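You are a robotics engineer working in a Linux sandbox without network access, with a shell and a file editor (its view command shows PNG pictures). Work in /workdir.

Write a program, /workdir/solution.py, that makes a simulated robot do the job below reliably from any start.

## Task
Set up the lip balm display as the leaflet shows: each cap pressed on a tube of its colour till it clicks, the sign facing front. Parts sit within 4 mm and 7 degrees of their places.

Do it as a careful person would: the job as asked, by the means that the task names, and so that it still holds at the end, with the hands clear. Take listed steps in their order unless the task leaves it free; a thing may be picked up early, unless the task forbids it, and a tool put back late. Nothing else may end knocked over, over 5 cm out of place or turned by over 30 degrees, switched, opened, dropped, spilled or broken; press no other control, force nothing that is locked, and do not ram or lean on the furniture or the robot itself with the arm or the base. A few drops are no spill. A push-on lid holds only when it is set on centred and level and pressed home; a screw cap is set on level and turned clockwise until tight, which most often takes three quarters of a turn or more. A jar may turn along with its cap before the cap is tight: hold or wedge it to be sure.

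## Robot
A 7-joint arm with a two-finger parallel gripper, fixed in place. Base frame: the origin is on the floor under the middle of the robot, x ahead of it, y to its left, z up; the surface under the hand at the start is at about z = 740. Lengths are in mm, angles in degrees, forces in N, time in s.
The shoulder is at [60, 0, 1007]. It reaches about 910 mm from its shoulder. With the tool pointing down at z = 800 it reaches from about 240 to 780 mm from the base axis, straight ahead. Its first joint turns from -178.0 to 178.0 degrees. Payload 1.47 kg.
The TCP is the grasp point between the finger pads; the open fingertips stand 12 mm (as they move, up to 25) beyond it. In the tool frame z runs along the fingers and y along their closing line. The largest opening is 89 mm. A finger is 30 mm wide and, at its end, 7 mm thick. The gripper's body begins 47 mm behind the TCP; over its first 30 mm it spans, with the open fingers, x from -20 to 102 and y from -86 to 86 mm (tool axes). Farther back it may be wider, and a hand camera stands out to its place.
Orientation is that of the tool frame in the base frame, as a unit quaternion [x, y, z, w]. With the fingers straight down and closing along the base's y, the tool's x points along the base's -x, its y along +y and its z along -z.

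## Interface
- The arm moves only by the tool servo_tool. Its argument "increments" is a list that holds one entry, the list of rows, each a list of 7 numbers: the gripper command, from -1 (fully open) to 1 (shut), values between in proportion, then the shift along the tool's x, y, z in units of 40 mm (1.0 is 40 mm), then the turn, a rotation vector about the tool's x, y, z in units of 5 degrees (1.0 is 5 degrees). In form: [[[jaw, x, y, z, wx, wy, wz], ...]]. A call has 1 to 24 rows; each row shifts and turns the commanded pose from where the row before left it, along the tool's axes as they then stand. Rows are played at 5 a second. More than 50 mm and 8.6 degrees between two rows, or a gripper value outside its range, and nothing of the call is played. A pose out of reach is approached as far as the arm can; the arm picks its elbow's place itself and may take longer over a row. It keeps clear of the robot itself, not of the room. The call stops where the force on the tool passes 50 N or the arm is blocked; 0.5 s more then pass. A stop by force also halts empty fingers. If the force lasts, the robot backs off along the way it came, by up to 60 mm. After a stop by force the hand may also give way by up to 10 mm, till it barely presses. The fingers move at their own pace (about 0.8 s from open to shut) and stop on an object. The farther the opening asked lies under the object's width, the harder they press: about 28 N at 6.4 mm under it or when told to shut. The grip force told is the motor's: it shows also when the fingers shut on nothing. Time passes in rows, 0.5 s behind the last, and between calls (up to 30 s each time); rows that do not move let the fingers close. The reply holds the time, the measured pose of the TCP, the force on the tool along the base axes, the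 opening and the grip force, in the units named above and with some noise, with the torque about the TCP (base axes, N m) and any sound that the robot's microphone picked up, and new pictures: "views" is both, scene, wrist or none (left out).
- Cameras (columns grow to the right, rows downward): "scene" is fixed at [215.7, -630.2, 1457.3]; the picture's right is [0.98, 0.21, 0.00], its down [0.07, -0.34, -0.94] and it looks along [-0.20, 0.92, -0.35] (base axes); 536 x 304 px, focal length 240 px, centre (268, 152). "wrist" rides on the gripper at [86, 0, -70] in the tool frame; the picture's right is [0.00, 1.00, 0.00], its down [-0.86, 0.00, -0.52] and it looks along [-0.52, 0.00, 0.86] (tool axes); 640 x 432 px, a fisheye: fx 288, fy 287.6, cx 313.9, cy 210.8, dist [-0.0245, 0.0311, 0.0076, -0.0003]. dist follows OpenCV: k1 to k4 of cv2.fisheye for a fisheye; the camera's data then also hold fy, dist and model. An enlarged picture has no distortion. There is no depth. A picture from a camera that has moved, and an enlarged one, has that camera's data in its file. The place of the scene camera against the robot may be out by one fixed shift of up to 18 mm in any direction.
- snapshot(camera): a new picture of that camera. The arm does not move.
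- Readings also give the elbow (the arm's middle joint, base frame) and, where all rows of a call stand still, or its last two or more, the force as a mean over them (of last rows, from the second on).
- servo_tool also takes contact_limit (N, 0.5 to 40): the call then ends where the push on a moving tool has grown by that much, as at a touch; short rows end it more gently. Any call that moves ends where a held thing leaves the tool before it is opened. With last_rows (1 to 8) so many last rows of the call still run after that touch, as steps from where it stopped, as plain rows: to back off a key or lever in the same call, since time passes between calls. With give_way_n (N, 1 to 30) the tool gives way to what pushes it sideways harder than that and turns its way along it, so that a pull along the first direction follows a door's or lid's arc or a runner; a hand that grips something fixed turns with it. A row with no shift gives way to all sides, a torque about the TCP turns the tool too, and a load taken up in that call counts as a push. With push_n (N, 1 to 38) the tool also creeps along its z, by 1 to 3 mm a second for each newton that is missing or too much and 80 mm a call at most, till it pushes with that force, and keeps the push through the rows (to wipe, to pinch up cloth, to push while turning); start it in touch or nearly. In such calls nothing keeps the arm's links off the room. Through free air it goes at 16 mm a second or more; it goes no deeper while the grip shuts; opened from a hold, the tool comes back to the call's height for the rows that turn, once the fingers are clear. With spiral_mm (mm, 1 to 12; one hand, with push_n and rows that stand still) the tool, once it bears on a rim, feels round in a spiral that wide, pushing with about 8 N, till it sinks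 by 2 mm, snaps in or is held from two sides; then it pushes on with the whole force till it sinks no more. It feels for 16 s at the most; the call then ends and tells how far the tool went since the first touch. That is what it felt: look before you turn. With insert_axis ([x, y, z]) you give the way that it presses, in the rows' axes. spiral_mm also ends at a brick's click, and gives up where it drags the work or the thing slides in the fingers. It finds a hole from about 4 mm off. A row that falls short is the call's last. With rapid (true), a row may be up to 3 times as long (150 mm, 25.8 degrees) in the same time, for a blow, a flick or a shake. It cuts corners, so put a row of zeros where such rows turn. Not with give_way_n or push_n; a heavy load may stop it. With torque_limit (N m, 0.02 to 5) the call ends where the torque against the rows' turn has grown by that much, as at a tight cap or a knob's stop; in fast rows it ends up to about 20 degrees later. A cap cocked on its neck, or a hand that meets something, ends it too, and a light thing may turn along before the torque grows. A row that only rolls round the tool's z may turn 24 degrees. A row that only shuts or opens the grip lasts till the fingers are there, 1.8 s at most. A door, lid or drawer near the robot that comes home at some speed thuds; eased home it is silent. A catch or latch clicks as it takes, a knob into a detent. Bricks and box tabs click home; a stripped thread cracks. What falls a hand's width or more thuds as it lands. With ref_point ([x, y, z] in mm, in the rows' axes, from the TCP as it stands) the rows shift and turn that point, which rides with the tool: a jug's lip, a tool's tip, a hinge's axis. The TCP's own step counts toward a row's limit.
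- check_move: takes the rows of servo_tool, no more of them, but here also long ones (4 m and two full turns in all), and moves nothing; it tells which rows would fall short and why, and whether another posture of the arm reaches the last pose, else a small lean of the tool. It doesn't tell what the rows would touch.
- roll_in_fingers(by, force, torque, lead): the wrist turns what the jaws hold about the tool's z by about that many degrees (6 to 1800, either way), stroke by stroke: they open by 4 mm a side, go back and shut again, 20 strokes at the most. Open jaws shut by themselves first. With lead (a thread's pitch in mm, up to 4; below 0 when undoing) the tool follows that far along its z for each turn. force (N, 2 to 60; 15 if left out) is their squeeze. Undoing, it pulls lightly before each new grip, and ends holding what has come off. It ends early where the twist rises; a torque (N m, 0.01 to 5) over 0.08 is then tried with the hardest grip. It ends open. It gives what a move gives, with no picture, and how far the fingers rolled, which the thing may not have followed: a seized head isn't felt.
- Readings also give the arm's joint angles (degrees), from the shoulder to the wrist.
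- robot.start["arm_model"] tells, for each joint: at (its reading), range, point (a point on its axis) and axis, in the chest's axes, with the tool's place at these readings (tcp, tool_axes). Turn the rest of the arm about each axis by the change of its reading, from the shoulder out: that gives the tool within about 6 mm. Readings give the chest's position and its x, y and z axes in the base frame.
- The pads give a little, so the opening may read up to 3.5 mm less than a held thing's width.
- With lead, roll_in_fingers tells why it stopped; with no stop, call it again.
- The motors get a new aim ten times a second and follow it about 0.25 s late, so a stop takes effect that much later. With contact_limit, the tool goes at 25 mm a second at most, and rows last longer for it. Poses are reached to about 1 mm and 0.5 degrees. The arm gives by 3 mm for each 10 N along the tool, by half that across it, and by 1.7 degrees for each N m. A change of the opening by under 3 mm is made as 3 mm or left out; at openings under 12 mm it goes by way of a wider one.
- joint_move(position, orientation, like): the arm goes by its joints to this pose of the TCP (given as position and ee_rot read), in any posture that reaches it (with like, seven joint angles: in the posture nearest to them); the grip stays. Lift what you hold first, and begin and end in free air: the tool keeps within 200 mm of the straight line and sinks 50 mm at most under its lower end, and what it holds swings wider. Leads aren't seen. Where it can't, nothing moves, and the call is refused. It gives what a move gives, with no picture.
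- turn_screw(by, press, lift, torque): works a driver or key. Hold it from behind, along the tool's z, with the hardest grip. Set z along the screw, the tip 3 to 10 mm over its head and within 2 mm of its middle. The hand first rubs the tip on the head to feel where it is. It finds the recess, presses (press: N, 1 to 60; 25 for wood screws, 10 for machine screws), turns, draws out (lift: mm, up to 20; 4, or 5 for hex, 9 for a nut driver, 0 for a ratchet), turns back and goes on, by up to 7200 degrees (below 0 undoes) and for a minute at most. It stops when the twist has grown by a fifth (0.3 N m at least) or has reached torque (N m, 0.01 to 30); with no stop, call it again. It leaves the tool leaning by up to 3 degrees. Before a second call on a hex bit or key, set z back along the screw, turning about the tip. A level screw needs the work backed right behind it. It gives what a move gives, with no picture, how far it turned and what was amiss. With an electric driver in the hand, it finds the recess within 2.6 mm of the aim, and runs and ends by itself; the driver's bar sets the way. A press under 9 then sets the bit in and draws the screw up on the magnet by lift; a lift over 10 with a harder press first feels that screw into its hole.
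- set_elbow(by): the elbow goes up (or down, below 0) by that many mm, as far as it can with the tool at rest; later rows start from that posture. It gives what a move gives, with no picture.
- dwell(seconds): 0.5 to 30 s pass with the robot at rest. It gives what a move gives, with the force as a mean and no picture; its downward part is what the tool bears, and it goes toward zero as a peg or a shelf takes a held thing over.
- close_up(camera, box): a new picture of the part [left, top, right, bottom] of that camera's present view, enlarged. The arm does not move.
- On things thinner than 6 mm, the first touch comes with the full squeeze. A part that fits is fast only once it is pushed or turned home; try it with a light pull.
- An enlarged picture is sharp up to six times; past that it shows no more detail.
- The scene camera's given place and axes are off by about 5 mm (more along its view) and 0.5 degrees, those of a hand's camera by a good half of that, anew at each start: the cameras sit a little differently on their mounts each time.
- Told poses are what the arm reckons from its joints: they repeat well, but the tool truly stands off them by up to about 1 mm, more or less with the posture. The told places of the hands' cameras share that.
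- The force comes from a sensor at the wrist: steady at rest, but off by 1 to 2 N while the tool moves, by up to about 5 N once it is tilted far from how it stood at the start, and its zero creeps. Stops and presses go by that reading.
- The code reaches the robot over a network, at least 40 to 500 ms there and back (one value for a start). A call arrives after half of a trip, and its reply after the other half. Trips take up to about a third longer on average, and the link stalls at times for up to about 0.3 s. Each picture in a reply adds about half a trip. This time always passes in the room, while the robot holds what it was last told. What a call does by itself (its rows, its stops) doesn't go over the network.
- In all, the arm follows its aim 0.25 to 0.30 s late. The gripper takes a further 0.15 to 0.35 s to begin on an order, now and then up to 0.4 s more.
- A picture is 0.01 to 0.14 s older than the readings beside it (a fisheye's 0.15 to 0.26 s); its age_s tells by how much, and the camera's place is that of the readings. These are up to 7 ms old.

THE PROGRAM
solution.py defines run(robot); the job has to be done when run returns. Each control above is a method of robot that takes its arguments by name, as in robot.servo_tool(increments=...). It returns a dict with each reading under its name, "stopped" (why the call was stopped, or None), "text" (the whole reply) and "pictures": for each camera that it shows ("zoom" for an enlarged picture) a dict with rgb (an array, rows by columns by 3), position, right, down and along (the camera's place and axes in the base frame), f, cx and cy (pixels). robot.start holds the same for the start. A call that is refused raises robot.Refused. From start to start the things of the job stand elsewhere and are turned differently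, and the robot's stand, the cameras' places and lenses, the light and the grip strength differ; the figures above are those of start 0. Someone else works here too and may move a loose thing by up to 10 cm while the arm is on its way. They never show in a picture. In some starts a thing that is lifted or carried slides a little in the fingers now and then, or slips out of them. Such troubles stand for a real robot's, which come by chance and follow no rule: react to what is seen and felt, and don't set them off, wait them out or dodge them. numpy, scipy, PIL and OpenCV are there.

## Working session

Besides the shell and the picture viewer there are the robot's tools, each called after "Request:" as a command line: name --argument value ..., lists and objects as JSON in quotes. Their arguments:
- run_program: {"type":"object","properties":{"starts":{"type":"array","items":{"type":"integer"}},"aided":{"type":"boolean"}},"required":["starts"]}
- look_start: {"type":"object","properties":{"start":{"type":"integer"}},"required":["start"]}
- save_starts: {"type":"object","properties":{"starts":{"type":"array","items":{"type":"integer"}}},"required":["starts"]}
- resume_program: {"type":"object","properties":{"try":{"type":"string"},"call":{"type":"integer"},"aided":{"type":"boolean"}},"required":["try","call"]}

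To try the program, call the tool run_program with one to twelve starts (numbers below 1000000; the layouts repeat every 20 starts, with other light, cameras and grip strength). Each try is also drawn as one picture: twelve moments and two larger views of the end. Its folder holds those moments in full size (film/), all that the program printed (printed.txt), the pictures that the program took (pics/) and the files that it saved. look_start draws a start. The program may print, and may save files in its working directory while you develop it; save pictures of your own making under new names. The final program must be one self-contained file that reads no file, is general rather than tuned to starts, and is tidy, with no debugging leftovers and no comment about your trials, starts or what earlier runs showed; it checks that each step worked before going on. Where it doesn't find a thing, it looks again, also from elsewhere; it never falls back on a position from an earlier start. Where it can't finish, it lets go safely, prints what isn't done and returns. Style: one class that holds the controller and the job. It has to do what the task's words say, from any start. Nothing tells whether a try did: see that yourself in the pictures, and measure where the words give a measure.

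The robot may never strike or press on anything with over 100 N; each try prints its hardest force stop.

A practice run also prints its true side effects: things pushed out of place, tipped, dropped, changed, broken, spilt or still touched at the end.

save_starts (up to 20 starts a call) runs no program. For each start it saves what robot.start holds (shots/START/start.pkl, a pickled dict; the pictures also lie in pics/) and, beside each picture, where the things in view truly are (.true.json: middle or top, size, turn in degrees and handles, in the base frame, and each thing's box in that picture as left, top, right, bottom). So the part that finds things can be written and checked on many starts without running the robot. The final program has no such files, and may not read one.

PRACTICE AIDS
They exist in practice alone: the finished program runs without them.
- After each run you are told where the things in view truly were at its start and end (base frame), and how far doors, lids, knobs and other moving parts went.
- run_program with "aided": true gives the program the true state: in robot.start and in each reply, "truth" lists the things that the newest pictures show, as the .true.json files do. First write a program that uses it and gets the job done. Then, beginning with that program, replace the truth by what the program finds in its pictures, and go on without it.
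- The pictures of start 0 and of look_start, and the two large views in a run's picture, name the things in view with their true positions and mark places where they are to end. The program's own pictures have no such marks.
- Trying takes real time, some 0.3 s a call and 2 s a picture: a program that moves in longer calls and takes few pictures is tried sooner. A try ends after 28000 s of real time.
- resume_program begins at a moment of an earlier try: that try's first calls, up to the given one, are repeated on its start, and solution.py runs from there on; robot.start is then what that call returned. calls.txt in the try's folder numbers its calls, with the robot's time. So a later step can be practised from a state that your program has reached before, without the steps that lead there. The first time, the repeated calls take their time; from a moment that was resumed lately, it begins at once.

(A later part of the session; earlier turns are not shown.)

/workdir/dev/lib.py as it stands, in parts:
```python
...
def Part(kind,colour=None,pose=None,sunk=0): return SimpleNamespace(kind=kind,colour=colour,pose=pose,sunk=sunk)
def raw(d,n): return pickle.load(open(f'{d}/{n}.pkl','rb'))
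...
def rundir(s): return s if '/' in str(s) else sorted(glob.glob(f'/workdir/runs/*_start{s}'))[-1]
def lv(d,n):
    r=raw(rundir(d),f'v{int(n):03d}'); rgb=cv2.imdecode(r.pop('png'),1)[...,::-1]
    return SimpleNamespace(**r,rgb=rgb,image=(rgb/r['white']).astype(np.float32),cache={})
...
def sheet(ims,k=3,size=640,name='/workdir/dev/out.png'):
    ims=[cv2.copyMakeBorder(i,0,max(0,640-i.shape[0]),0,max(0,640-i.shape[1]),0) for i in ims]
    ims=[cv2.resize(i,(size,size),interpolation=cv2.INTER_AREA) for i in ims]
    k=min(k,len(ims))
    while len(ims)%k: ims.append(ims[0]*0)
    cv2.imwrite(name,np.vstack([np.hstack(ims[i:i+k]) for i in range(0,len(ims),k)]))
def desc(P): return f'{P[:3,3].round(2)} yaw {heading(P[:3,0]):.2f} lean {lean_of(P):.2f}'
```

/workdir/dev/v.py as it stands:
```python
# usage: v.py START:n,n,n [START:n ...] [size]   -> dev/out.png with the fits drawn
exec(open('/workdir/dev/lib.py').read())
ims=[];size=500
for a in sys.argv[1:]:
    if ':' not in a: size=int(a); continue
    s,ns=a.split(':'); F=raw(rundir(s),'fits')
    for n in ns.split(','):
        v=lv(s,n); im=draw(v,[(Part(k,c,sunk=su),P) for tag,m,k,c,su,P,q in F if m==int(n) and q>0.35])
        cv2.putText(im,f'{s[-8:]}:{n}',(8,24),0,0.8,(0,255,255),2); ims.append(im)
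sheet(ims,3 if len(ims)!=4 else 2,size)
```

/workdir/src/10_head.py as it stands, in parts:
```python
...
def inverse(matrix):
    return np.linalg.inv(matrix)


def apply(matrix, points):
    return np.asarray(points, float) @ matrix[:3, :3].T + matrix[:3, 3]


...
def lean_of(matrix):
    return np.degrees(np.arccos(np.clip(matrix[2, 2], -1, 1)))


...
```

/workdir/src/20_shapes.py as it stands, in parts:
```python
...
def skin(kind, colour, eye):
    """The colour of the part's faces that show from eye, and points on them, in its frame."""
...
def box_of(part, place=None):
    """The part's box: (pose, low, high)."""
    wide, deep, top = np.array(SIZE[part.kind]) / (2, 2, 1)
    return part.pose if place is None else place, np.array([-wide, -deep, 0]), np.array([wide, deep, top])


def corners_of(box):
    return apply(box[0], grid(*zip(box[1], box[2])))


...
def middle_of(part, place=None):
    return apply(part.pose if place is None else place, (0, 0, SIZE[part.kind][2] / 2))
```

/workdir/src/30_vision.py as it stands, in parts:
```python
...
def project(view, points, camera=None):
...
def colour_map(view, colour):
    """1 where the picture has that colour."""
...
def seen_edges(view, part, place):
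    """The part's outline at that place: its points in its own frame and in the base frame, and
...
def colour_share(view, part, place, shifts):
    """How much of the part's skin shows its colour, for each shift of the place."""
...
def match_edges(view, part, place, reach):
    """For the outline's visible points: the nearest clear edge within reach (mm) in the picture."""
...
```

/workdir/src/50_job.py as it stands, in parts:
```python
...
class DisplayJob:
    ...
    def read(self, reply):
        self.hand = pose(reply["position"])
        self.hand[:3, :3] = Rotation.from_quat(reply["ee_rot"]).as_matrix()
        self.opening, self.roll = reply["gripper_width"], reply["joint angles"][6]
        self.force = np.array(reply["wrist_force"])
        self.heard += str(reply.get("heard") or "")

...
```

Request:
run_program --starts '[24]' --aided true

```text
start 24: the program ran to its end; ended at 65 s after 60 calls; force stops 0; side effects: none; picture: runs/019_start24/film.png
truly, at the start (base frame, mm): display stand middle [459.0, 263.0, 766.0], turned 52.0 degrees; mint lip balm middle [354.0, 425.0, 776.0], turned -99.0 degrees; rose lip balm middle [286.0, 415.0, 776.0], turned -74.0 degrees; honey lip balm middle [349.0, 493.0, 776.0], turned -49.0 degrees; mint lip balm middle [322.0, 386.0, 776.0], turned -24.0 degrees; rose lip balm middle [385.0, 464.0, 776.0], turned 1.0 degrees; honey lip balm middle [318.0, 454.0, 776.0], turned 26.0 degrees; sign post middle [669.0, 212.0, 806.0], turned -56.0 degrees; sign post middle [702.0, 163.0, 806.0], turned -146.0 degrees; display sign middle [716.0, 208.0, 781.0], turned -56.0 degrees; balm cap middle [492.0, 58.0, 757.0], turned 148.0 degrees; balm cap middle [584.0, 119.0, 757.0],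 turned 148.0 degrees; balm cap middle [557.0, 76.0, 757.0], turned 148.0 degrees; balm cap middle [536.0, 158.0, 757.0], turned 115.0 degrees; balm cap middle [509.0, 123.0, 757.0], turned 138.0 degrees; balm cap middle [531.0, 34.0, 757.0], turned 148.0 degrees
truly, at the end (base frame, mm): display stand middle [459.0, 263.0, 766.0], turned 52.0 degrees; mint lip balm middle [354.0, 425.0, 776.0], turned -99.0 degrees; rose lip balm middle [286.0, 415.0, 776.0], turned -74.0 degrees; honey lip balm middle [349.0, 493.0, 776.0], turned -49.0 degrees; mint lip balm middle [322.0, 386.0, 776.0], turned -24.0 degrees; rose lip balm middle [385.0, 464.0, 776.0], turned 1.0 degrees; honey lip balm middle [318.0, 454.0, 776.0], turned 26.0 degrees; sign post middle [669.0, 212.0, 806.0], turned -56.0 degrees; sign post middle [702.0, 163.0, 806.0], turned -146.0 degrees; display sign middle [716.0, 208.0, 781.0], turned -56.0 degrees; balm cap middle [492.0, 58.0, 757.0], turned 148.0 degrees; balm cap middle [584.0, 119.0, 757.0], turned 148.0 degrees; balm cap middle [557.0, 76.0, 757.0], turned 148.0 degrees; balm cap middle [536.0, 158.0, 757.0], turned 115.0 degrees; balm cap middle [509.0, 123.0, 757.0], turned 138.0 degrees; balm cap middle [531.0, 34.0, 757.0], turned 148.0 degrees
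```

```bash
cd /workdir; cat $(ls -d runs/*_start24 | tail -1)/log.txt | sed "s/{'contact_limit': 5}/CL/; s/{}//" | awk '{$1=$1};1'
```

```text
(0, 0, 0) (0, 0, 0) 2 lag [-0.1 -0.03 -0.2 ] [-0.18 0.03 -0.12] [429.9, 229.0, 959.8]
(0, 0, 0) (0, 0, 0) 2 lag [-0.1 -0.03 -0.2 ] [-0.18 0.03 -0.12] [429.9, 229.0, 959.8]
(0, 0, -16) (0, 0, 0) 2 lag [-0.6 -0.43 -0.5 ] [-0.18 0.03 -0.12] [429.4, 228.6, 943.5]
(0, 0, 0) (0, 0, 0) 2 lag [-0.5 -0.43 -0.3 ] [-0.18 0.03 -0.12] [429.5, 228.6, 943.7]
(0, 0, 16) (0, 0, 0) 2 lag [ 0.3 0.17 -0.1 ] [-0.18 0.03 -0.12] [430.3, 229.2, 959.9]
(0, 0, -16) (0, 0, 0) 2 lag [-0.5 -0.33 -0.5 ] [-0.18 0.03 -0.12] [429.5, 228.7, 943.5]
(0.3, 0, 0) (0, 0, 0) 2 lag [-0.7 -0.33 -0.4 ] [-0.18 0.03 -0.12] [429.6, 228.7, 943.6]
(0.3, 0, 0) (0, 0, 0) 2 lag [ 0.1 -0.53 -0.5 ] [-0.18 0.03 -0.12] [430.7, 228.5, 943.5]
(0.3, 0, 0) (0, 0, 0) 2 lag [-0.3 -0.43 -0.5 ] [-0.18 0.03 -0.12] [430.6, 228.6, 943.5]
(-0.3, 0, 0) (0, 0, 0) 2 lag [ 0. -0.53 -0.5 ] [-0.18 0.03 -0.12] [430.6, 228.5, 943.5]
(-0.3, 0, 0) (0, 0, 0) 2 lag [ 0.3 -0.43 -0.5 ] [-0.18 0.03 -0.12] [430.6, 228.6, 943.5]
(-0.3, 0, 0) (0, 0, 0) 2 lag [-0.3 -0.23 -0.3 ] [-0.18 0.03 -0.12] [429.7, 228.8, 943.7]
(-0.3, 0, 0) (0, 0, 0) 2 lag [ 0. -0.23 -0.3 ] [-0.18 0.03 -0.12] [429.7, 228.8, 943.7]
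(-0.3, 0, 0) (0, 0, 0) 2 lag [ 0.3 -0.23 -0.3 ] [-0.18 0.03 -0.12] [429.7, 228.8, 943.7]
(0, 0.5, 0) (0, 0, 0) 2 lag [-0.7 0.47 -0.3 ] [-0.18 0.03 0.03] [428.7, 230.0, 943.7]
(0, 0.5, 0) (0, 0, 0) 2 lag [-0.6 -0.13 -0.2 ] [-0.18 0.03 -0.12] [428.8, 229.9, 943.8]
(0, 0.5, 0) (0, 0, 0) 2 lag [-0.6 -0.63 -0.2 ] [-0.18 0.03 -0.12] [428.8, 229.9, 943.8]
(0, -0.5, 0) (0, 0, 0) 2 lag [-0.6 -0.23 -0.2 ] [-0.18 0.03 -0.12] [428.8, 229.8, 943.8]
(0, -0.5, 0) (0, 0, 0) 2 lag [-0.6 0.27 -0.2 ] [-0.18 0.03 -0.12] [428.8, 229.8, 943.8]
(0, -0.5, 0) (0, 0, 0) 2 lag [ 0.4 -0.13 -0.4 ] [-0.18 0.03 -0.12] [429.8, 228.9, 943.6]
(5, 0, 0) (0, 0, 0) 2 lag [ 0.1 -0.13 -0.2 ] [-0.18 0.03 -0.12] [434.5, 228.9, 943.8]
(-5, 0, 0) (0, 0, 0) 2 lag [-0.4 0.57 -0.3 ] [-0.18 0.03 0.03] [429.0, 229.6, 943.7]
(0, 5, 0) (0, 0, 0) 2 lag [ 0.1 -0.33 -0.1 ] [-0.18 0.03 -0.12] [429.5, 233.7, 943.9]
(0, -5, 0) (0, 0, 0) 2 lag [-0.2 0.37 -0.2 ] [-0.18 0.03 -0.12] [429.2, 229.4, 943.8]
(0, 0, -2) (0, 0, 0) 1 CL lag [-0.1 0.27 -0.3 ] [-0.18 0.03 -0.12] [429.3, 229.3, 941.7]
(0, 0, -2) (0, 0, 0) 1 CL lag [-0.4 0.17 -0.4 ] [-0.18 0.03 -0.12] [429.0, 229.2, 939.6]
(0, 0, -2) (0, 0, 0) 1 CL lag [ 0. 0.47 -0.6 ] [-0.18 0.03 -0.12] [429.4, 229.5, 937.4]
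(0, 0, -2) (0, 0, 0) 1 CL lag [-0.3 0.07 -0.6 ] [-0.18 0.03 -0.12] [429.1, 229.1, 935.4]
(0, 0, -2) (0, 0, 0) 1 CL lag [-0.3 0.27 -0.6 ] [-0.18 0.03 -0.12] [429.1, 229.3, 933.4]
(0, 0, -2) (0, 0, 0) 1 CL lag [-0.5 0.47 -0.8 ] [-0.18 0.03 -0.12] [428.9, 229.5, 931.2]
(0, 0, 2) (0, 0, 0) 1 lag [-0.3 0.37 -0.6 ] [-0.18 0.03 -0.12] [429.1, 229.4, 933.4]
(0, 0, 2) (0, 0, 0) 1 lag [-0.2 0.47 -0.6 ] [-0.18 0.03 -0.12] [429.2, 229.5, 935.4]
(0, 0, 2) (0, 0, 0) 1 lag [-0.3 0.57 -0.6 ] [-0.18 0.03 -0.12] [429.1, 229.6, 937.4]
(0, 0, -6) (0, 0, 0) 1 CL lag [-0.2 -0.43 -1.1 ] [-0.18 0.03 -0.12] [429.2, 228.6, 930.9]
(0, 0, -6) (0, 0, 0) 1 CL lag [-0.1 -0.23 -0.3 ] [-0.18 0.03 -0.12] [429.3, 228.8, 925.7]
(0, 0, -6) (0, 0, 0) 1 CL lag [ 0. -0.33 -1.1 ] [-0.18 0.03 -0.12] [429.4, 228.7, 918.9]
(0, 0, 0) (0.3, 0, 0) 2 lag [ 0.2 -0.53 -1.1 ] [ 0.2 -0.19 -0.01] [429.6, 228.5, 918.9]
(0, 0, 0) (0.3, 0, 0) 2 lag [ 0.1 -0.43 -1.1 ] [-0.08 -0.26 -0.01] [429.5, 228.6, 918.9]
(0, 0, 0) (0.3, 0, 0) 2 lag [ 0.2 -0.63 -1.1 ] [ 0.26 -0.01 -0.01] [429.6, 228.4, 918.9]
(0, 0, 0) (-0.3, 0, 0) 2 lag [ 0.2 -0.33 -1.1 ] [-0.08 0.1 0.03] [429.6, 228.7, 918.9]
(0, 0, 0) (-0.3, 0, 0) 2 lag [ 0.1 -0.33 -1.1 ] [ 0.16 -0.08 0.03] [429.5, 228.7, 918.9]
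(0, 0, 0) (-0.3, 0, 0) 2 lag [ 0.1 -0.33 -1.1 ] [ 0.4 0.1 -0.01] [429.5, 228.7, 918.9]
(0, 0, 0) (0, 0.3, 0) 2 lag [-0.1 -0.23 -1. ] [ 0.19 -0.28 0.03] [429.3, 228.8, 919.0]
(0, 0, 0) (0, 0.3, 0) 2 lag [ 0.1 -0.13 -0.9 ] [ 0.01 -0.04 -0.12] [429.5, 228.9, 919.1]
(0, 0, 0) (0, 0.3, 0) 2 lag [-0.1 -0.33 -0.9 ] [ 0.22 -0.27 0.03] [429.3, 228.7, 919.1]
(0, 0, 0) (0, -0.3, 0) 2 lag [ 0.1 -0.13 -1. ] [-0.03 0.07 -0.12] [429.5, 228.9, 919.0]
(0, 0, 0) (0, -0.3, 0) 2 lag [ 0. -0.23 -0.9 ] [ 0.15 -0.17 -0.12] [429.4, 228.8, 919.1]
(0, 0, 0) (0, -0.3, 0) 2 lag [ 0.1 -0.13 -1. ] [-0.18 0.03 -0.12] [429.5, 228.9, 919.0]
(0, 0, 0) (0, 0, 0.3) 2 lag [ 0.1 -0.13 -1. ] [-0.18 0.03 0.18] [429.5, 228.9, 919.0]
(0, 0, 0) (0, 0, 0.3) 2 lag [ 0.1 -0.13 -1. ] [-0.07 0.06 0.01] [429.5, 228.9, 919.0]
(0, 0, 0) (0, 0, 0.3) 2 lag [ 0.1 -0.13 -1. ] [-0.07 0.06 0.31] [429.5, 228.9, 919.0]
(0, 0, 0) (0, 0, -0.3) 2 lag [ 0.1 -0.13 -1. ] [-0.07 0.06 0.01] [429.5, 228.9, 919.0]
(0, 0, 0) (0, 0, -0.3) 2 lag [ 0.1 -0.13 -1. ] [-0.07 0.06 -0.29] [429.5, 228.9, 919.0]
(0, 0, 0) (0, 0, -0.3) 2 lag [ 0.1 -0.13 -1. ] [-0.18 0.03 0.03] [429.5, 228.9, 919.0]
(0, 0, 0) (0, 0, 0) 10 lag [ 0.1 -0.13 -1. ] [-0.18 0.03 -0.12] [429.5, 228.9, 919.0]
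```

```bash
cd /workdir; cat > dev/stat.py <<'EOF'
import re,sys,glob,collections
C=collections.Counter()
for d in sorted(sum([glob.glob(f'runs/{p}*') for p in sys.argv[1:]],[])):
    L=open(d+'/log.txt').read().splitlines(); kind=None
    for i,l in enumerate(L):
        m=re.search(r'> set_in (.*) call',l)
        if m: kind=[k for k in ('tube','cap','post','sign') if k in m.group(1)][0]; C[kind,'n']+=1
        if 'push_n' in l:
            t0=float(L[i-1][1:7]); t1=float(l[1:7]); z=lambda s: float(re.search(r'p \[.*?, .*?, (.*?)\]',s).group(1))
            C[kind,'spiral']+=1
            print(d[-8:],kind,f'{t1-t0:.0f}s dz {z(l)-z(L[i-2]):.1f}',re.search(r'F \[.*?\]',l).group(0),l.split('|')[1][:70])
print(sorted(C.items()))
EOF
python dev/stat.py 017 018
```

```text
_start22 tube 3s dz -18.0 F [0.5, -0.3, 1.0]  row 5: it sank and bears again, or is held from two sides 
_start22 post 4s dz -28.0 F [0.2, -0.5, 0.5]  row 5: it sank and bears again, or is held from two sides 
_start22 post 4s dz -28.2 F [0.6, -0.6, 0.9]  row 5: it sank and bears again, or is held from two sides 
_start21 tube 10s dz -17.8 F [-0.2, -0.1, 0.3]  row 5: it sank and bears again, or is held from two sides 
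_start21 post 6s dz -28.5 F [-0.2, 0.2, 0.6]  row 5: it sank and bears again, or is held from two sides 
_start21 post 4s dz -27.9 F [0.0, 0.3, 0.3]  row 5: it sank and bears again, or is held from two sides 
_start24 tube 18s dz -19.7 F [3.8, -6.4, 8.7]   
_start24 tube 18s dz -19.1 F [2.6, -6.4, 9.0]   
_start24 tube 18s dz -18.6 F [0.3, -10.0, 10.7]   
_start24 post 19s dz -29.6 F [3.9, -4.4, 8.5]   
_start24 post 19s dz -29.6 F [-3.4, -5.7, 9.3]   
_start24 sign 17s dz -0.6 F [4.5, 4.0, 7.1]   
_start25 post 4s dz -28.0 F [-0.8, 0.0, 1.0]  row 5: it sank and bears again, or is held from two sides 
_start25 post 19s dz -28.4 F [-2.7, -4.7, 10.2]   
_start26 post 5s dz -28.6 F [-0.2, 0.1, 0.5]  row 5: it sank and bears again, or is held from two sides 
_start29 post 20s dz -28.7 F [-2.5, -4.8, 8.9]   
_start31 post 19s dz -28.3 F [-2.7, 3.6, 8.2]   
[(('cap', 'n'), 72), (('post', 'n'), 25), (('post', 'spiral'), 11), (('sign', 'n'), 12), (('sign', 'spiral'), 1), (('tube', 'n'), 73), (('tube', 'spiral'), 5)]
```

```bash
cd /workdir; d=runs/018_start27; sed -n '/> take_stock/,/> do_step/p' $d/log.txt | cut -c1-150 | awk '{$1=$1};1' | head -48; echo; grep -B2 -A22 "cap can't be" runs/018_start25/log.txt | grep -E "cap rose|take_stock" | cut -c1-150;  sed -n '/> take_stock/,/> do_step/p' runs/018_start25/log.txt | grep "cap rose" | cut -c1-150
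```

```text
[ 38.9] > take_stock call 19
[ 46.6] loc v11 tube mint [260.3 -78.3 745. ] yaw 0.0 lean 2.5 q 0.87 err [-1.8 0.3 0.2] tilt 0 yaw -86.0
[ 46.6] loc v19 tube rose [358.9 -99.3 745. ] yaw 0.6 lean 0.6 q 0.74 err [-1.2 -0. 0.2] tilt 0 yaw -61.0
[ 46.6] loc v11 tube honey [367.4 -53.8 745. ] yaw 0.4 lean 0.1 q 0.84 err [-1.6 0.3 0.2] tilt 0 yaw -111.0
[ 46.6] loc v8 cap mint [ 350.5 -359.8 748. ] yaw -2.2 lean 0.0 q 0.90 err [-0.5 0.2 -0. ] tilt 0 yaw 94.0
[ 46.6] loc v9 cap mint [ 261. -346.9 748. ] yaw 0.7 lean 0.0 q 0.92 err [-1. -0.9 -0. ] tilt 0 yaw 106.0
[ 46.6] loc v8 cap rose [ 300.8 -363. 748. ] yaw -7.0 lean 0.0 q 0.69 err [-0.2 0. -0. ] tilt 0 yaw 94.0
[ 46.6] loc v8 cap rose [ 353.7 -405.7 748. ] yaw -2.4 lean 0.0 q 0.90 err [-0.3 -0.7 -0. ] tilt 0 yaw 94.0
[ 46.6] loc v13 cap rose [ 811.3 -235.2 748. ] yaw 0.7 lean 0.0 q 0.56 err [460.3 124.8 0. ] tilt 0 yaw 94.0
[ 46.6] loc v13 cap rose [ 811.3 -235.2 748. ] yaw 0.2 lean 0.0 q 0.58 err [460.3 124.8 0. ] tilt 0 yaw 94.0
[ 46.6] loc v15 cap rose [802.5 -54.7 748. ] yaw 0.4 lean 0.0 q 0.68 err [451.5 305.3 -0. ] tilt 0 yaw 94.0
[ 46.6] loc v8 cap honey [ 303.6 -409.2 748. ] yaw 1.5 lean 0.0 q 0.94 err [-0.4 -0.2 -0. ] tilt 0 yaw 94.0
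[ 46.6] loc v8 cap honey [ 253.6 -412.8 748. ] yaw 1.9 lean 0.0 q 0.83 err [-0.4 -0.8 -0. ] tilt 0 yaw 94.0
[ 46.6] loc v10 sign [ 510.2 -438.7 746. ] yaw -86.7 lean 4.4 q 0.97 err [-0.1 0.6 -0.1] tilt 4 yaw -87.0
[ 46.6] loc v10 post [ 478.7 -472.1 744. ] yaw -177.2 lean 0.8 q 0.95 err [ 0.5 -1.2 0.5] tilt 0 yaw -177.0
[ 46.6] loc v10 post [ 475.1 -411.5 744. ] yaw -87.0 lean 0.6 q 0.98 err [-0.1 0.1 0.5] tilt 0 yaw -87.0
[ 46.6] loc v10 tube mint [ 528.6 -469. 752.7] yaw -85.4 lean 90.0 q 0.52 err [ 171.1 -401.2 -23.3] tilt 0 yaw -61.0
[ 46.6] loc v14 tube mint [ 396.8 -608.7 752.7] yaw 1.4 lean 90.0 q 0.51 err [ 68. -509.2 -23.3] tilt 0 yaw -61.0
[ 46.6] loc v12 tube mint [ 694.4 -266.9 752.6] yaw -99.0 lean 90.0 q 0.59 err [ 339.3 -137. -23.4] tilt 0 yaw -61.0
[ 46.6] loc v12 tube mint [ 696.8 -268. 747.6] yaw -100.4 lean 90.0 q 0.54 err [ 342.5 -138.3 -28.4] tilt 0 yaw -61.0
[ 46.6] loc v15 tube mint [780. -36. 752.6] yaw -168.1 lean 90.0 q 0.58 err [441.6 24.4 -23.4] tilt 0 yaw -111.0
[ 46.6] loc v15 tube mint [778.2 -35.4 747.7] yaw 11.5 lean 90.0 q 0.54 err [439.8 24.8 -28.3] tilt 0 yaw -111.0
[ 46.6] loc v15 tube mint [773.7 -37.4 752.7] yaw -167.3 lean 90.0 q 0.53 err [435.2 23.5 -23.4] tilt 0 yaw -111.0
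[ 46.6] loc v13 tube rose [ 776.2 -236. 752.6] yaw -179.8 lean 90.0 q 0.51 err [ 447.4 -136.9 -23.4] tilt 0 yaw -61.0
[ 46.6] loc v15 tube rose [766. -63.8 752.6] yaw -166.5 lean 90.0 q 0.55 err [427.4 -2.5 -23.4] tilt 0 yaw -111.0
[ 46.6] loc v15 tube rose [788.2 -73.4 752.6] yaw 95.4 lean 90.0 q 0.50 err [416.2 11.7 -23.3] tilt 0 yaw -111.0
[ 46.6] loc v12 cap rose [ 658. -219.9 756.1] yaw 1.6 lean 90.0 q 0.58 err [298.1 139.9 -0.9] tilt 0 yaw 94.0
[ 46.6] loc v12 cap rose [ 662.9 -220. 748. ] yaw -178.4 lean 90.0 q 0.60 err [302.9 139.7 -9. ] tilt 0 yaw 94.0
[ 46.6] loc v12 cap rose [ 658.4 -219.9 756.1] yaw 1.2 lean 90.0 q 0.59 err [298.4 139.9 -0.9] tilt 0 yaw 94.0
[ 46.6] loc v12 cap rose [ 660.2 -233.6 748. ] yaw -157.9 lean 90.0 q 0.59 err [317.5 129.7 -9. ] tilt 0 yaw 94.0
[ 46.6] loc v13 cap rose [ 807.1 -223.3 756.1] yaw 87.2 lean 90.0 q 0.54 err [455.6 127.7 -0.9] tilt 0 yaw 94.0
[ 46.6] loc v13 cap rose [ 808.6 -251.4 756.1] yaw 107.8 lean 90.0 q 0.54 err [454.8 117.1 -0.9] tilt 0 yaw 94.0
[ 46.6] loc v15 cap rose [793.4 -60.7 756.1] yaw 108.3 lean 90.0 q 0.72 err [439.5 307.8 -0.9] tilt 0 yaw 94.0
[ 70.4] loc v23 tube mint [309.9 -90. 745. ] yaw -0.6 lean 0.4 q 0.99 err [-0.9 0.1 0.2] tilt 0 yaw -161.0
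[ 70.4] loc v23 tube rose [268.1 -35.1 745. ] yaw 0.4 lean 1.5 q 0.87 err [-1.1 -0.2 0.2] tilt 0 yaw -136.0
[ 70.4] loc v23 tube honey [318.6 -44.4 745. ] yaw 0.6 lean 0.1 q 0.95 err [-0.4 0.5 0.2] tilt 0 yaw -36.0
[ 70.4] > do_step mint tube of the back row call 39
[ 507.9] > take_stock call 261
[ 511.9] loc v70 cap rose [ 300.8 -363.2 748. ] yaw -8.6 lean 0.0 q 0.67 err [-0.2 -0.2 -0. ] tilt 0 yaw 94.0
[ 511.9] loc v71 cap rose [ 733.5 -204.2 748. ] yaw -0.0 lean 0.0 q 0.42 err [251.5 23.8 -73. ] tilt 0 yaw 151.0
[ 511.9] loc v71 cap rose [ 733. -204.2 748. ] yaw 0.0 lean 0.0 q 0.54 err [251. 23.8 -73. ] tilt 0 yaw 151.0
[ 511.9] loc v72 cap rose [ 846.9 -198.1 748. ] yaw 0.0 lean 0.0 q 0.22
[ 511.9] loc v73 cap rose [858.9 -27. 748. ] yaw 0.1 lean 0.0 q 0.33 err [376.9 201. -73. ] tilt 0 yaw 151.0
[ 511.9] loc v73 cap rose [847.6 -29.7 740. ] yaw 0.0 lean 0.0 q 0.28
[ 511.9] loc v74 cap rose [ 0. 0. 748.] yaw 0.0 lean 0.0 q 0.00
[ 511.9] loc v73 cap rose [913.6 -34.1 748. ] yaw -0.0 lean 0.0 q 0.61 err [431.6 193.9 -73. ] tilt 0 yaw 151.0
[ 511.9] loc v75 cap honey [ 0. 0. 748.] yaw 0.0 lean 0.0 q 0.00
[ 511.9] loc v75 cap honey [ 0. 0. 748.] yaw 0.0 lean 0.0 q 0.00

[ 403.1]     loc v54 cap rose [517.  264.8 799. ] yaw 63.9 lean 0.1 q 0.60 err [22.  38.8 -0. ] tilt 0 yaw 82.0
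[ 403.1]   > take_stock call 239
[ 406.9]     loc v56 cap rose [617.6  89.3 748. ] yaw -7.0 lean 0.0 q 0.85 err [-0.4 -0.7 -0. ] tilt 0 yaw 122.0
[ 421.8]     loc v65 cap rose [617.7  89.6 748. ] yaw -7.0 lean 0.0 q 1.00 err [-0.3 -0.4 -0. ] tilt 0 yaw 122.0
[  43.7]   loc v9 cap rose [537.6 110.5 748. ] yaw -4.4 lean 0.0 q 0.90 err [-0.4 -0.5 -0. ] tilt 0 yaw -65.0
[  43.7]   loc v8 cap rose [426.1 477.2 748. ] yaw -0.0 lean 0.0 q 0.73 err [-111.9  366.2    0. ] tilt 0 yaw -65.0
[ 406.9]     loc v56 cap rose [617.6  89.3 748. ] yaw -7.0 lean 0.0 q 0.85 err [-0.4 -0.7 -0. ] tilt 0 yaw 122.0
[ 421.8]     loc v65 cap rose [617.7  89.6 748. ] yaw -7.0 lean 0.0 q 1.00 err [-0.3 -0.4 -0. ] tilt 0 yaw 122.0
[ 424.6]     loc v66 cap rose [617.9  89.7 748. ] yaw -9.2 lean 0.0 q 1.00 err [-0.1 -0.3 -0. ] tilt 0 yaw 122.0
[ 437.0]     hold v67 cap rose [514.  266.8 832.3] yaw -41.1 lean 0.4 q 1.00 err [-1.1  0.8 -0.7] tilt 0 yaw 90.0
[ 445.1]     loc v68 cap rose [512.8 266.3 799. ] yaw 63.9 lean 0.3 q 0.96 err [-1.2  0.3 -1. ] tilt 0 yaw 88.0
[ 445.1]   > press_cap rose cap of the front row  call 268
```

```bash
cd /workdir; python dev/v.py 27:8,15,70 25:8,54,55 520
```

```text
(no output)
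```

View /workdir/dev/out.png

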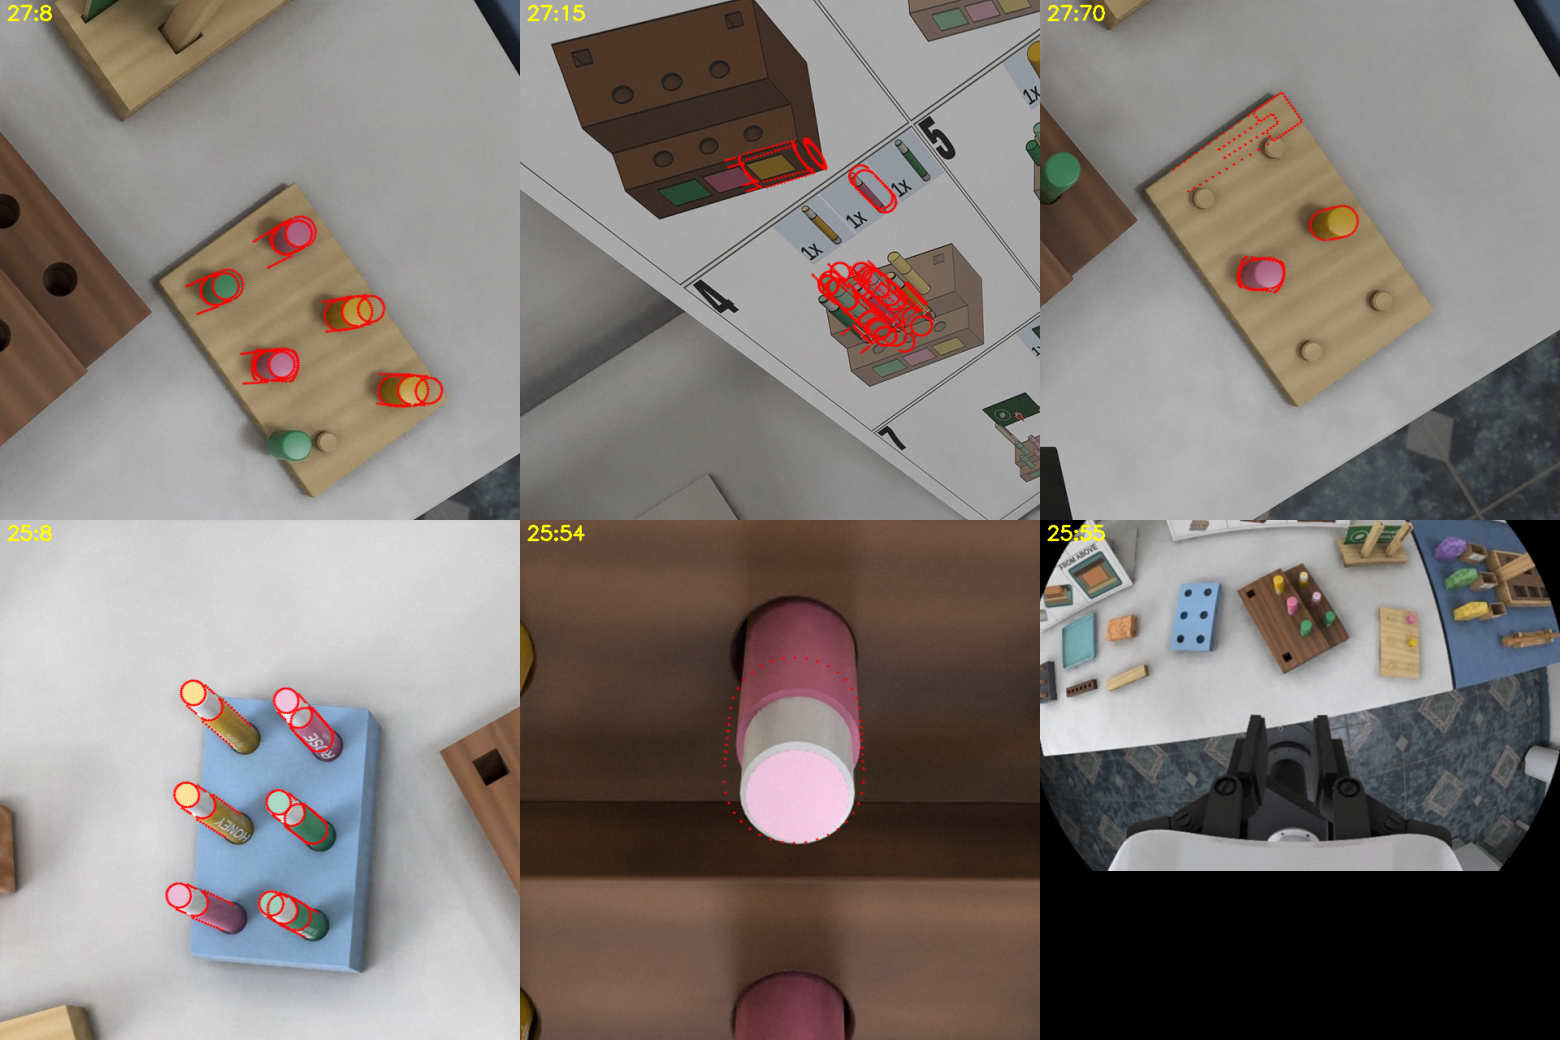

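```bash
cd /workdir; cat > dev/q.py <<'EOF'
exec(open('/workdir/dev/lib.py').read())
import collections
N={"tube": "lip balm", "cap": "balm cap", "post": "sign post", "sign": "display sign", "stand": "display stand"}
R=collections.defaultdict(list)
for d in sorted(sum([glob.glob(f'/workdir/runs/{p}*') for p in sys.argv[1:]],[])):
    F=raw(d,'fits'); last=None
    for tag,n,k,c,su,P,q in F:
        if q<0.45 or k=='stand' or tag!='loc': continue
        if last is None or last.n!=n: last=lv(d,n); last.n=n
        v=last; part=Part(k,c,P,su); T=[t for t in v.truth if N[k] in t['name']]
        m=middle_of(part,P); e=min([np.linalg.norm(m-t['centre']) for t in T],default=99)
        cs=colour_share(v,part,P,np.zeros((1,3)))[0]; sh=match_edges(v,part,P,0.5).share
        where='held' if np.linalg.norm(m-v.hand[:3,3])<40 else 'seat' if P[2,3]>758 and lean_of(P)<45 else 'loose'
        R[k,where,e<5].append((sh,cs,d[-7:],n,c))
for key in sorted(R):
    a=np.array([r[:2] for r in R[key]]); print(key,len(a),'share',np.percentile(a[:,0],[0,2,10,50,90,100]),'colour',np.percentile(a[:,1],[0,2,10,50,90,100]))
    if key[2]: print('    ',[(r[2],r[3],r[4],round(float(r[0]),2),round(float(r[1]),2)) for r in sorted(R[key],key=lambda r:r[0]*r[1])[:4]])
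EOF
python dev/q.py 017 018
```

```text
('cap', 'held', np.True_) 73 share [0.73 0.9  0.98 1.   1.   1.  ] colour [0.45 0.5  0.6  1.   1.   1.  ]
     [('start26', 127, 'honey', 1.0, 0.45), ('start28', 59, 'honey', 1.0, 0.49), ('start24', 61, 'honey', 1.0, 0.51), ('start23', 39, 'honey', 0.98, 0.6)]
('cap', 'loose', np.False_) 60 share [0.44 0.46 0.5  0.62 0.73 0.89] colour [0.35 0.36 0.44 0.62 0.84 1.  ]
('cap', 'loose', np.True_) 240 share [0.44 0.55 0.73 0.96 1.   1.  ] colour [0.4  0.44 0.6  0.95 1.   1.  ]
     [('start26', 45, 'rose', 0.44, 0.64), ('start27', 8, 'rose', 0.56, 0.65), ('start27', 70, 'rose', 0.56, 0.65), ('start31', 40, 'rose', 0.96, 0.4)]
('cap', 'seat', np.False_) 3 share [0.54 0.54 0.54 0.56 0.57 0.58] colour [0.6  0.6  0.6  0.62 0.67 0.68]
('cap', 'seat', np.True_) 72 share [0.9  0.94 0.96 0.98 1.   1.  ] colour [0.6  0.72 0.84 1.   1.   1.  ]
     [('start25', 72, 'honey', 0.98, 0.6), ('start29', 65, 'honey', 0.98, 0.7), ('start27', 98, 'honey', 0.98, 0.75), ('start26', 128, 'honey', 0.96, 0.8)]
('post', 'loose', np.True_) 80 share [0.74 0.78 0.83 0.92 0.96 0.99] colour [0.6  0.6  0.62 1.   1.   1.  ]
     [('start23', 69, None, 0.89, 0.6), ('start22', 80, None, 0.9, 0.6), ('start22', 85, None, 0.92, 0.6), ('start24', 68, None, 0.92, 0.6)]
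('post', 'seat', np.True_) 50 share [0.68 0.71 0.77 0.9  0.95 0.98] colour [0.96 0.97 1.   1.   1.   1.  ]
     [('start23', 72, None, 0.68, 1.0), ('start26', 136, None, 0.71, 1.0), ('start31', 73, None, 0.72, 1.0), ('start25', 80, None, 0.76, 1.0)]
('sign', 'held', np.True_) 11 share [0.84 0.85 0.89 0.91 0.97 0.98] colour [0.67 0.67 0.67 0.83 1.   1.  ]
     [('start22', 90, None, 0.84, 0.67), ('start24', 73, None, 0.91, 0.67), ('_start0', 76, None, 0.97, 0.67), ('start30', 73, None, 0.9, 0.83)]
('sign', 'loose', np.False_) 7 share [0.43 0.44 0.49 0.61 0.77 0.77] colour [0.45 0.46 0.46 0.64 0.92 1.  ]
('sign', 'loose', np.True_) 47 share [0.54 0.57 0.62 0.96 1.   1.  ] colour [0.38 0.4  0.44 0.67 1.   1.  ]
     [('start22', 22, None, 0.6, 0.42), ('start26', 73, None, 0.62, 0.43), ('start23', 12, None, 0.57, 0.48), ('start21', 18, None, 0.54, 0.53)]
('sign', 'seat', np.True_) 13 share [0.76 0.77 0.82 0.99 1.   1.  ] colour [0.93 0.95 1.   1.   1.   1.  ]
     [('start24', 74, None, 0.76, 1.0), ('start29', 77, None, 0.79, 1.0), ('start25', 85, None, 0.99, 0.93), ('start27', 110, None, 0.93, 1.0)]
('tube', 'held', np.True_) 72 share [0.82 0.84 0.91 0.96 0.98 0.99] colour [0.41 0.55 0.6  0.95 1.   1.  ]
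     [('start28', 47, 'honey', 0.99, 0.41), ('start31', 33, 'honey', 0.82, 0.6), ('start29', 44, 'mint', 0.94, 0.55), ('start22', 33, 'rose', 0.95, 0.55)]
('tube', 'loose', np.False_) 49 share [0.43 0.43 0.5  0.56 0.67 0.95] colour [0.33 0.36 0.4  0.55 1.   1.  ]
('tube', 'loose', np.True_) 301 share [0.6  0.69 0.84 0.96 1.   1.  ] colour [0.34 0.55 0.81 1.   1.   1.  ]
     [('start28', 21, 'honey', 0.96, 0.34), ('start26', 10, 'honey', 0.83, 0.44), ('start31', 8, 'honey', 0.9, 0.41), ('start26', 90, 'honey', 0.94, 0.46)]
('tube', 'seat', np.True_) 72 share [0.94 0.94 0.96 0.98 1.   1.  ] colour [0.7  0.78 0.9  1.   1.   1.  ]
     [('start27', 38, 'mint', 1.0, 0.7), ('start30', 26, 'honey', 0.98, 0.73), ('start21', 42, 'honey', 0.96, 0.85), ('start30', 37, 'honey', 0.99, 0.87)]
```

```bash
cd /workdir; cat > dev/z.py <<'EOF'
# z.py START:n:kind[:colour] ...  zoomed best fit of that kind, with colour mask
exec(open('/workdir/dev/lib.py').read())
ims=[]
for a in sys.argv[1:]:
    s,n,kind,*col=a.split(':'); v=lv(s,n); F=[f for f in raw(rundir(s),'fits') if f[1]==int(n) and f[2]==kind and (not col or f[3]==col[0]) and f[6]>0.4]
    f=min(F,key=lambda f:f[6]) if len(col)>1 else max(F,key=lambda f:f[6]); part=Part(kind,f[3],f[5],f[4])
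    px=project(v,corners_of(box_of(part))); c=(px.min(0)+px.max(0))/2; h=(px.max(0)-px.min(0)).max()*0.7; k=320/h
    M=np.array([[k,0,320-k*c[0]],[0,k,320-k*c[1]]]); im=cv2.warpAffine(np.clip(v.image[...,::-1]*150,0,255).astype(np.uint8),M,(640,640),flags=cv2.INTER_CUBIC)
    name,sk=skin(kind,f[3],apply(inverse(f[5]),v.camera[:3,3])); m=cv2.warpAffine(colour_map(v,name),M,(640,640))>0.5
    cv2.drawContours(im,cv2.findContours(m.astype(np.uint8),cv2.RETR_LIST,cv2.CHAIN_APPROX_NONE)[0],-1,(255,255,0),1)
    for p in project(v,seen_edges(v,part,f[5])[1]): cv2.circle(im,tuple((M@[*p,1]).astype(int).tolist()),2,(0,0,255),-1)
    for p in project(v,apply(f[5],sk)): cv2.circle(im,tuple((M@[*p,1]).astype(int).tolist()),3,(255,0,0),-1)
    cv2.putText(im,f'{a[-22:]} {f[6]:.2f}',(8,24),0,0.8,(0,255,255),2); ims.append(im)
sheet(ims,4 if len(ims)>6 else 3,380)
EOF
python dev/z.py 27:70:cap:rose 26:45:cap:rose 31:40:cap:rose 26:127:cap:honey 25:72:cap:honey 28:21:tube:honey 22:22:sign 24:74:sign
```

```text
Traceback (most recent call last):
  File "/workdir/dev/z.py", line 5, in <module>
    s,n,kind,*col=a.split(':'); v=lv(s,n); F=[f for f in raw(rundir(s),'fits') if f[1]==int(n) and f[2]==kind and (not col or f[3]==col[0]) and f[6]>0.4]
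                                  ~~^^^^^
  File "<string>", line 12, in lv
  File "<string>", line 5, in raw
FileNotFoundError: [Errno 2] No such file or directory: '/workdir/runs/019_start24/v074.pkl'
```

View /workdir/dev/out.png

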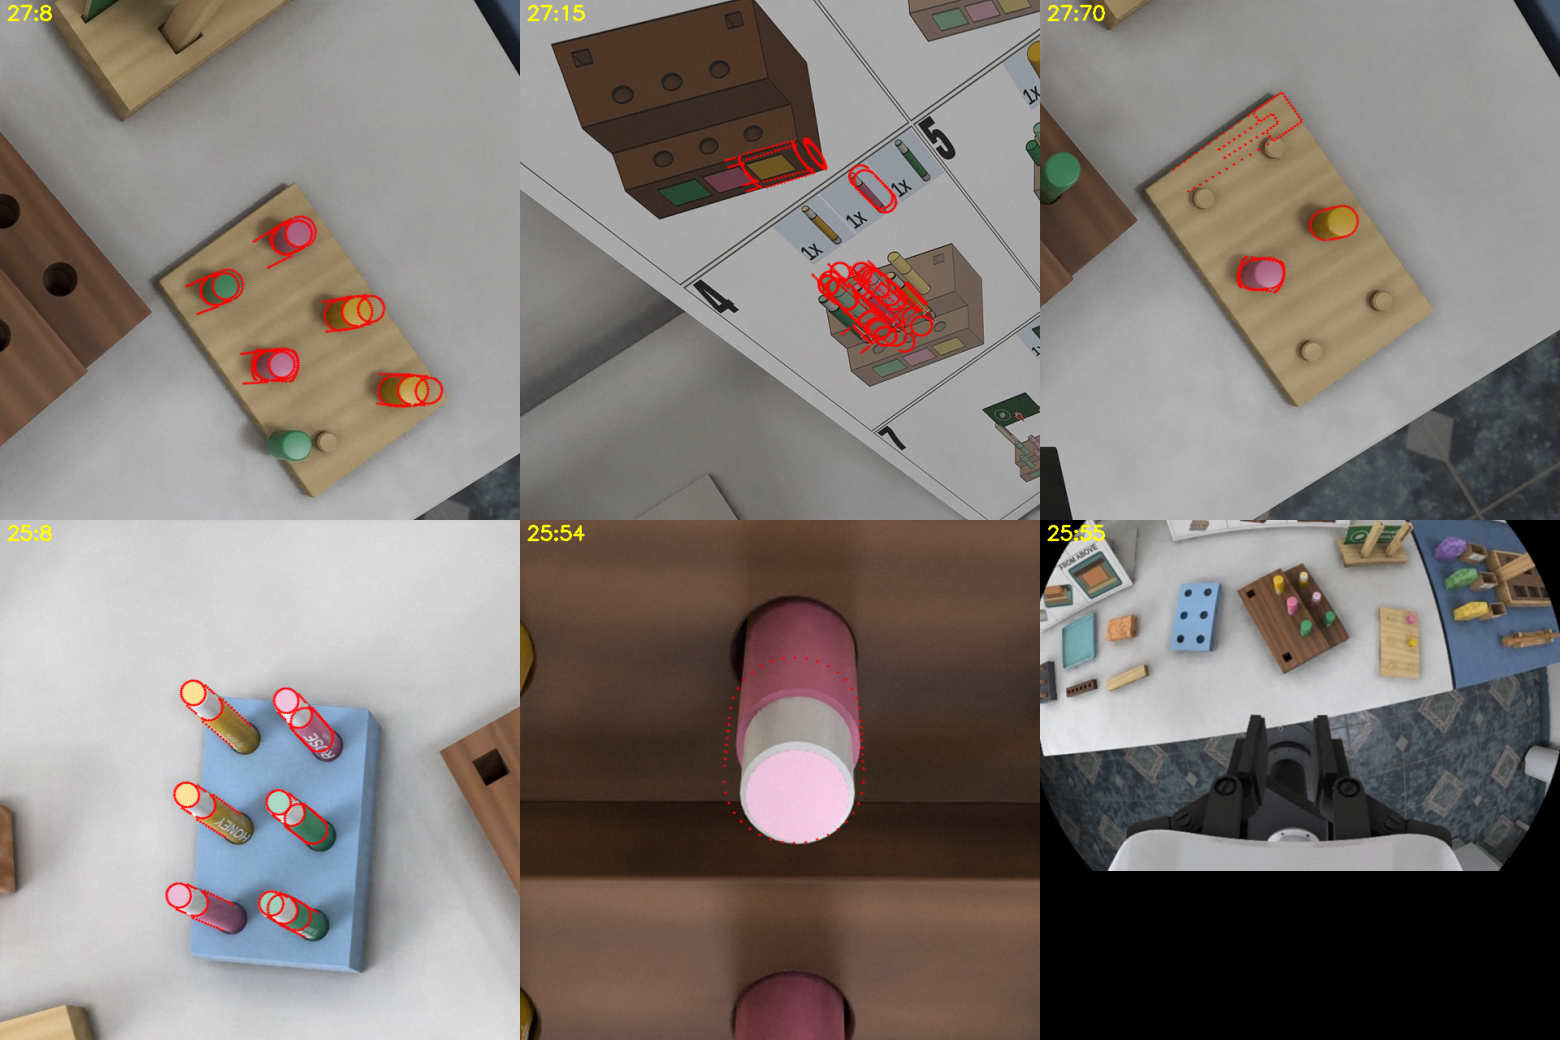

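```bash
cd /workdir; rm -rf runs/019_start24; python dev/z.py 27:70:cap:rose 26:45:cap:rose 31:40:cap:rose 26:127:cap:honey 25:72:cap:honey 28:21:tube:honey 22:22:sign 24:74:sign && echo ok
```

```text
ok
```

View /workdir/dev/out.png

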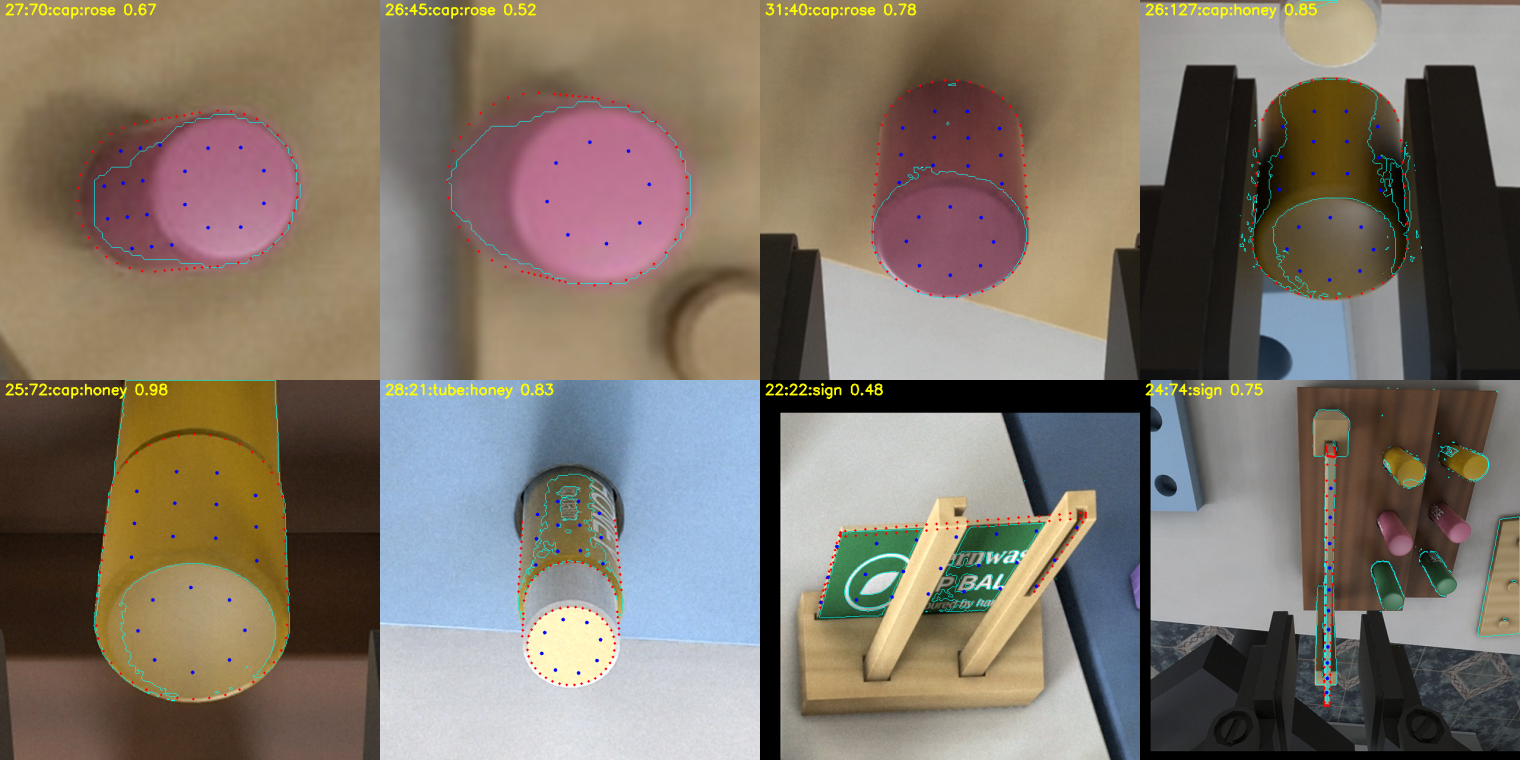

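```bash
cd /workdir; d=runs/018_start26; grep -B6 -A32 "left the tool |" $d/log.txt | grep -v -E "q 0\.[0-6]" | cut -c1-170 | awk '{$1=$1};1' | head -44; python - <<'EOF'
exec(open('/workdir/dev/lib.py').read())
N={"tube": "lip balm", "cap": "balm cap", "post": "sign post", "sign": "display sign", "stand": "display stand"}
for d in sorted(glob.glob('/workdir/runs/01[78]*')):
    for tag,n,k,c,su,P,q in raw(d,'fits'):
        if q>0.7 and tag=='loc' and k!='stand':
            v=raw(d,f'v{n:03d}'); T=[t for t in v['truth'] if N[k] in t['name']]; m=middle_of(Part(k,c,P)); e=min([np.linalg.norm(m-t['centre']) for t in T],default=99)
            if e>5: print(d[-7:],n,k,c,desc(P),round(q,2),round(e))
EOF
```

```text
[ 127.4] > do_step honey tube of the back row call 83
[ 127.4] > pick tube call 83
[ 133.0] loc v40 tube honey [360.2 133.4 745. ] yaw 1.7 lean 0.2 q 0.94 err [0.2 0.3 0.2] tilt 0 yaw -17.0
[ 135.3] loc v41 tube honey [360. 133.3 745. ] yaw -1.3 lean 0.2 q 0.98 err [-0.1 0.2 0.2] tilt 0 yaw -17.0
[ 139.4] call 90 {'contact_limit': 5.0} p [361.3, 133.3, 805.1] F [-0.4, 0.5, 0.0] w 25.1 q7 -33.8 | |
[ 143.2] > set_in honey tube of the back row call 92
[ 147.8] call 94 {} p [323.3, -28.7, 944.5] F [-0.2, 0.8, 0.1] w 0.0 q7 9.8 | row 10: the held thing left the tool | thud
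[ 147.8] !! a move fell short (stopped in row 10: the held thing left the tool; the commanded pose is now the measured one)
[ 147.8] !! a move fell short (stopped in row 10: the held thing left the tool; the commanded pose is now the measured one)
[ 147.8] > recover call 94
[ 150.6] > find_stand call 96
[ 153.3] loc v42 stand [354.8 -91. 740. ] yaw -176.8 lean 0.0 q 0.88 err [ 0.8 1. -0. ] tilt 0 yaw -177.0
[ 153.3] > do_step honey tube of the back row call 98
[ 160.3] > inspect honey tube of the back row call 99
[ 160.3] > take_stock call 100
start22 26 sign None [750.78 151.31 746.  ] yaw -63.98 lean 3.76 0.77 7
start22 66 cap mint [518.95  77.53 756.05] yaw -170.44 lean 90.00 0.77 8
start22 88 sign None [757.45 165.66 746.  ] yaw -60.58 lean 7.29 0.76 7
start25 8 cap rose [426.13 477.17 748.  ] yaw -0.00 lean 0.00 0.73 383
start26 10 cap rose [310.42 146.23 756.05] yaw -158.27 lean 90.00 0.88 363
start26 69 tube honey [331.22   3.63 745.  ] yaw -0.02 lean 0.32 0.8 5
start26 89 tube honey [330.06   4.71 745.  ] yaw -0.02 lean 0.65 0.96 6
start26 90 tube honey [329.71   1.8  745.  ] yaw 10.19 lean 1.12 0.72 6
start27 15 cap rose [793.36 -60.73 756.05] yaw 108.32 lean 90.00 0.72 537
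start27 73 cap rose [907.93 -20.41 756.05] yaw 92.76 lean 90.00 0.73 476
start28 12 sign None [675.46 198.19 746.  ] yaw -46.11 lean 4.17 0.72 13
```

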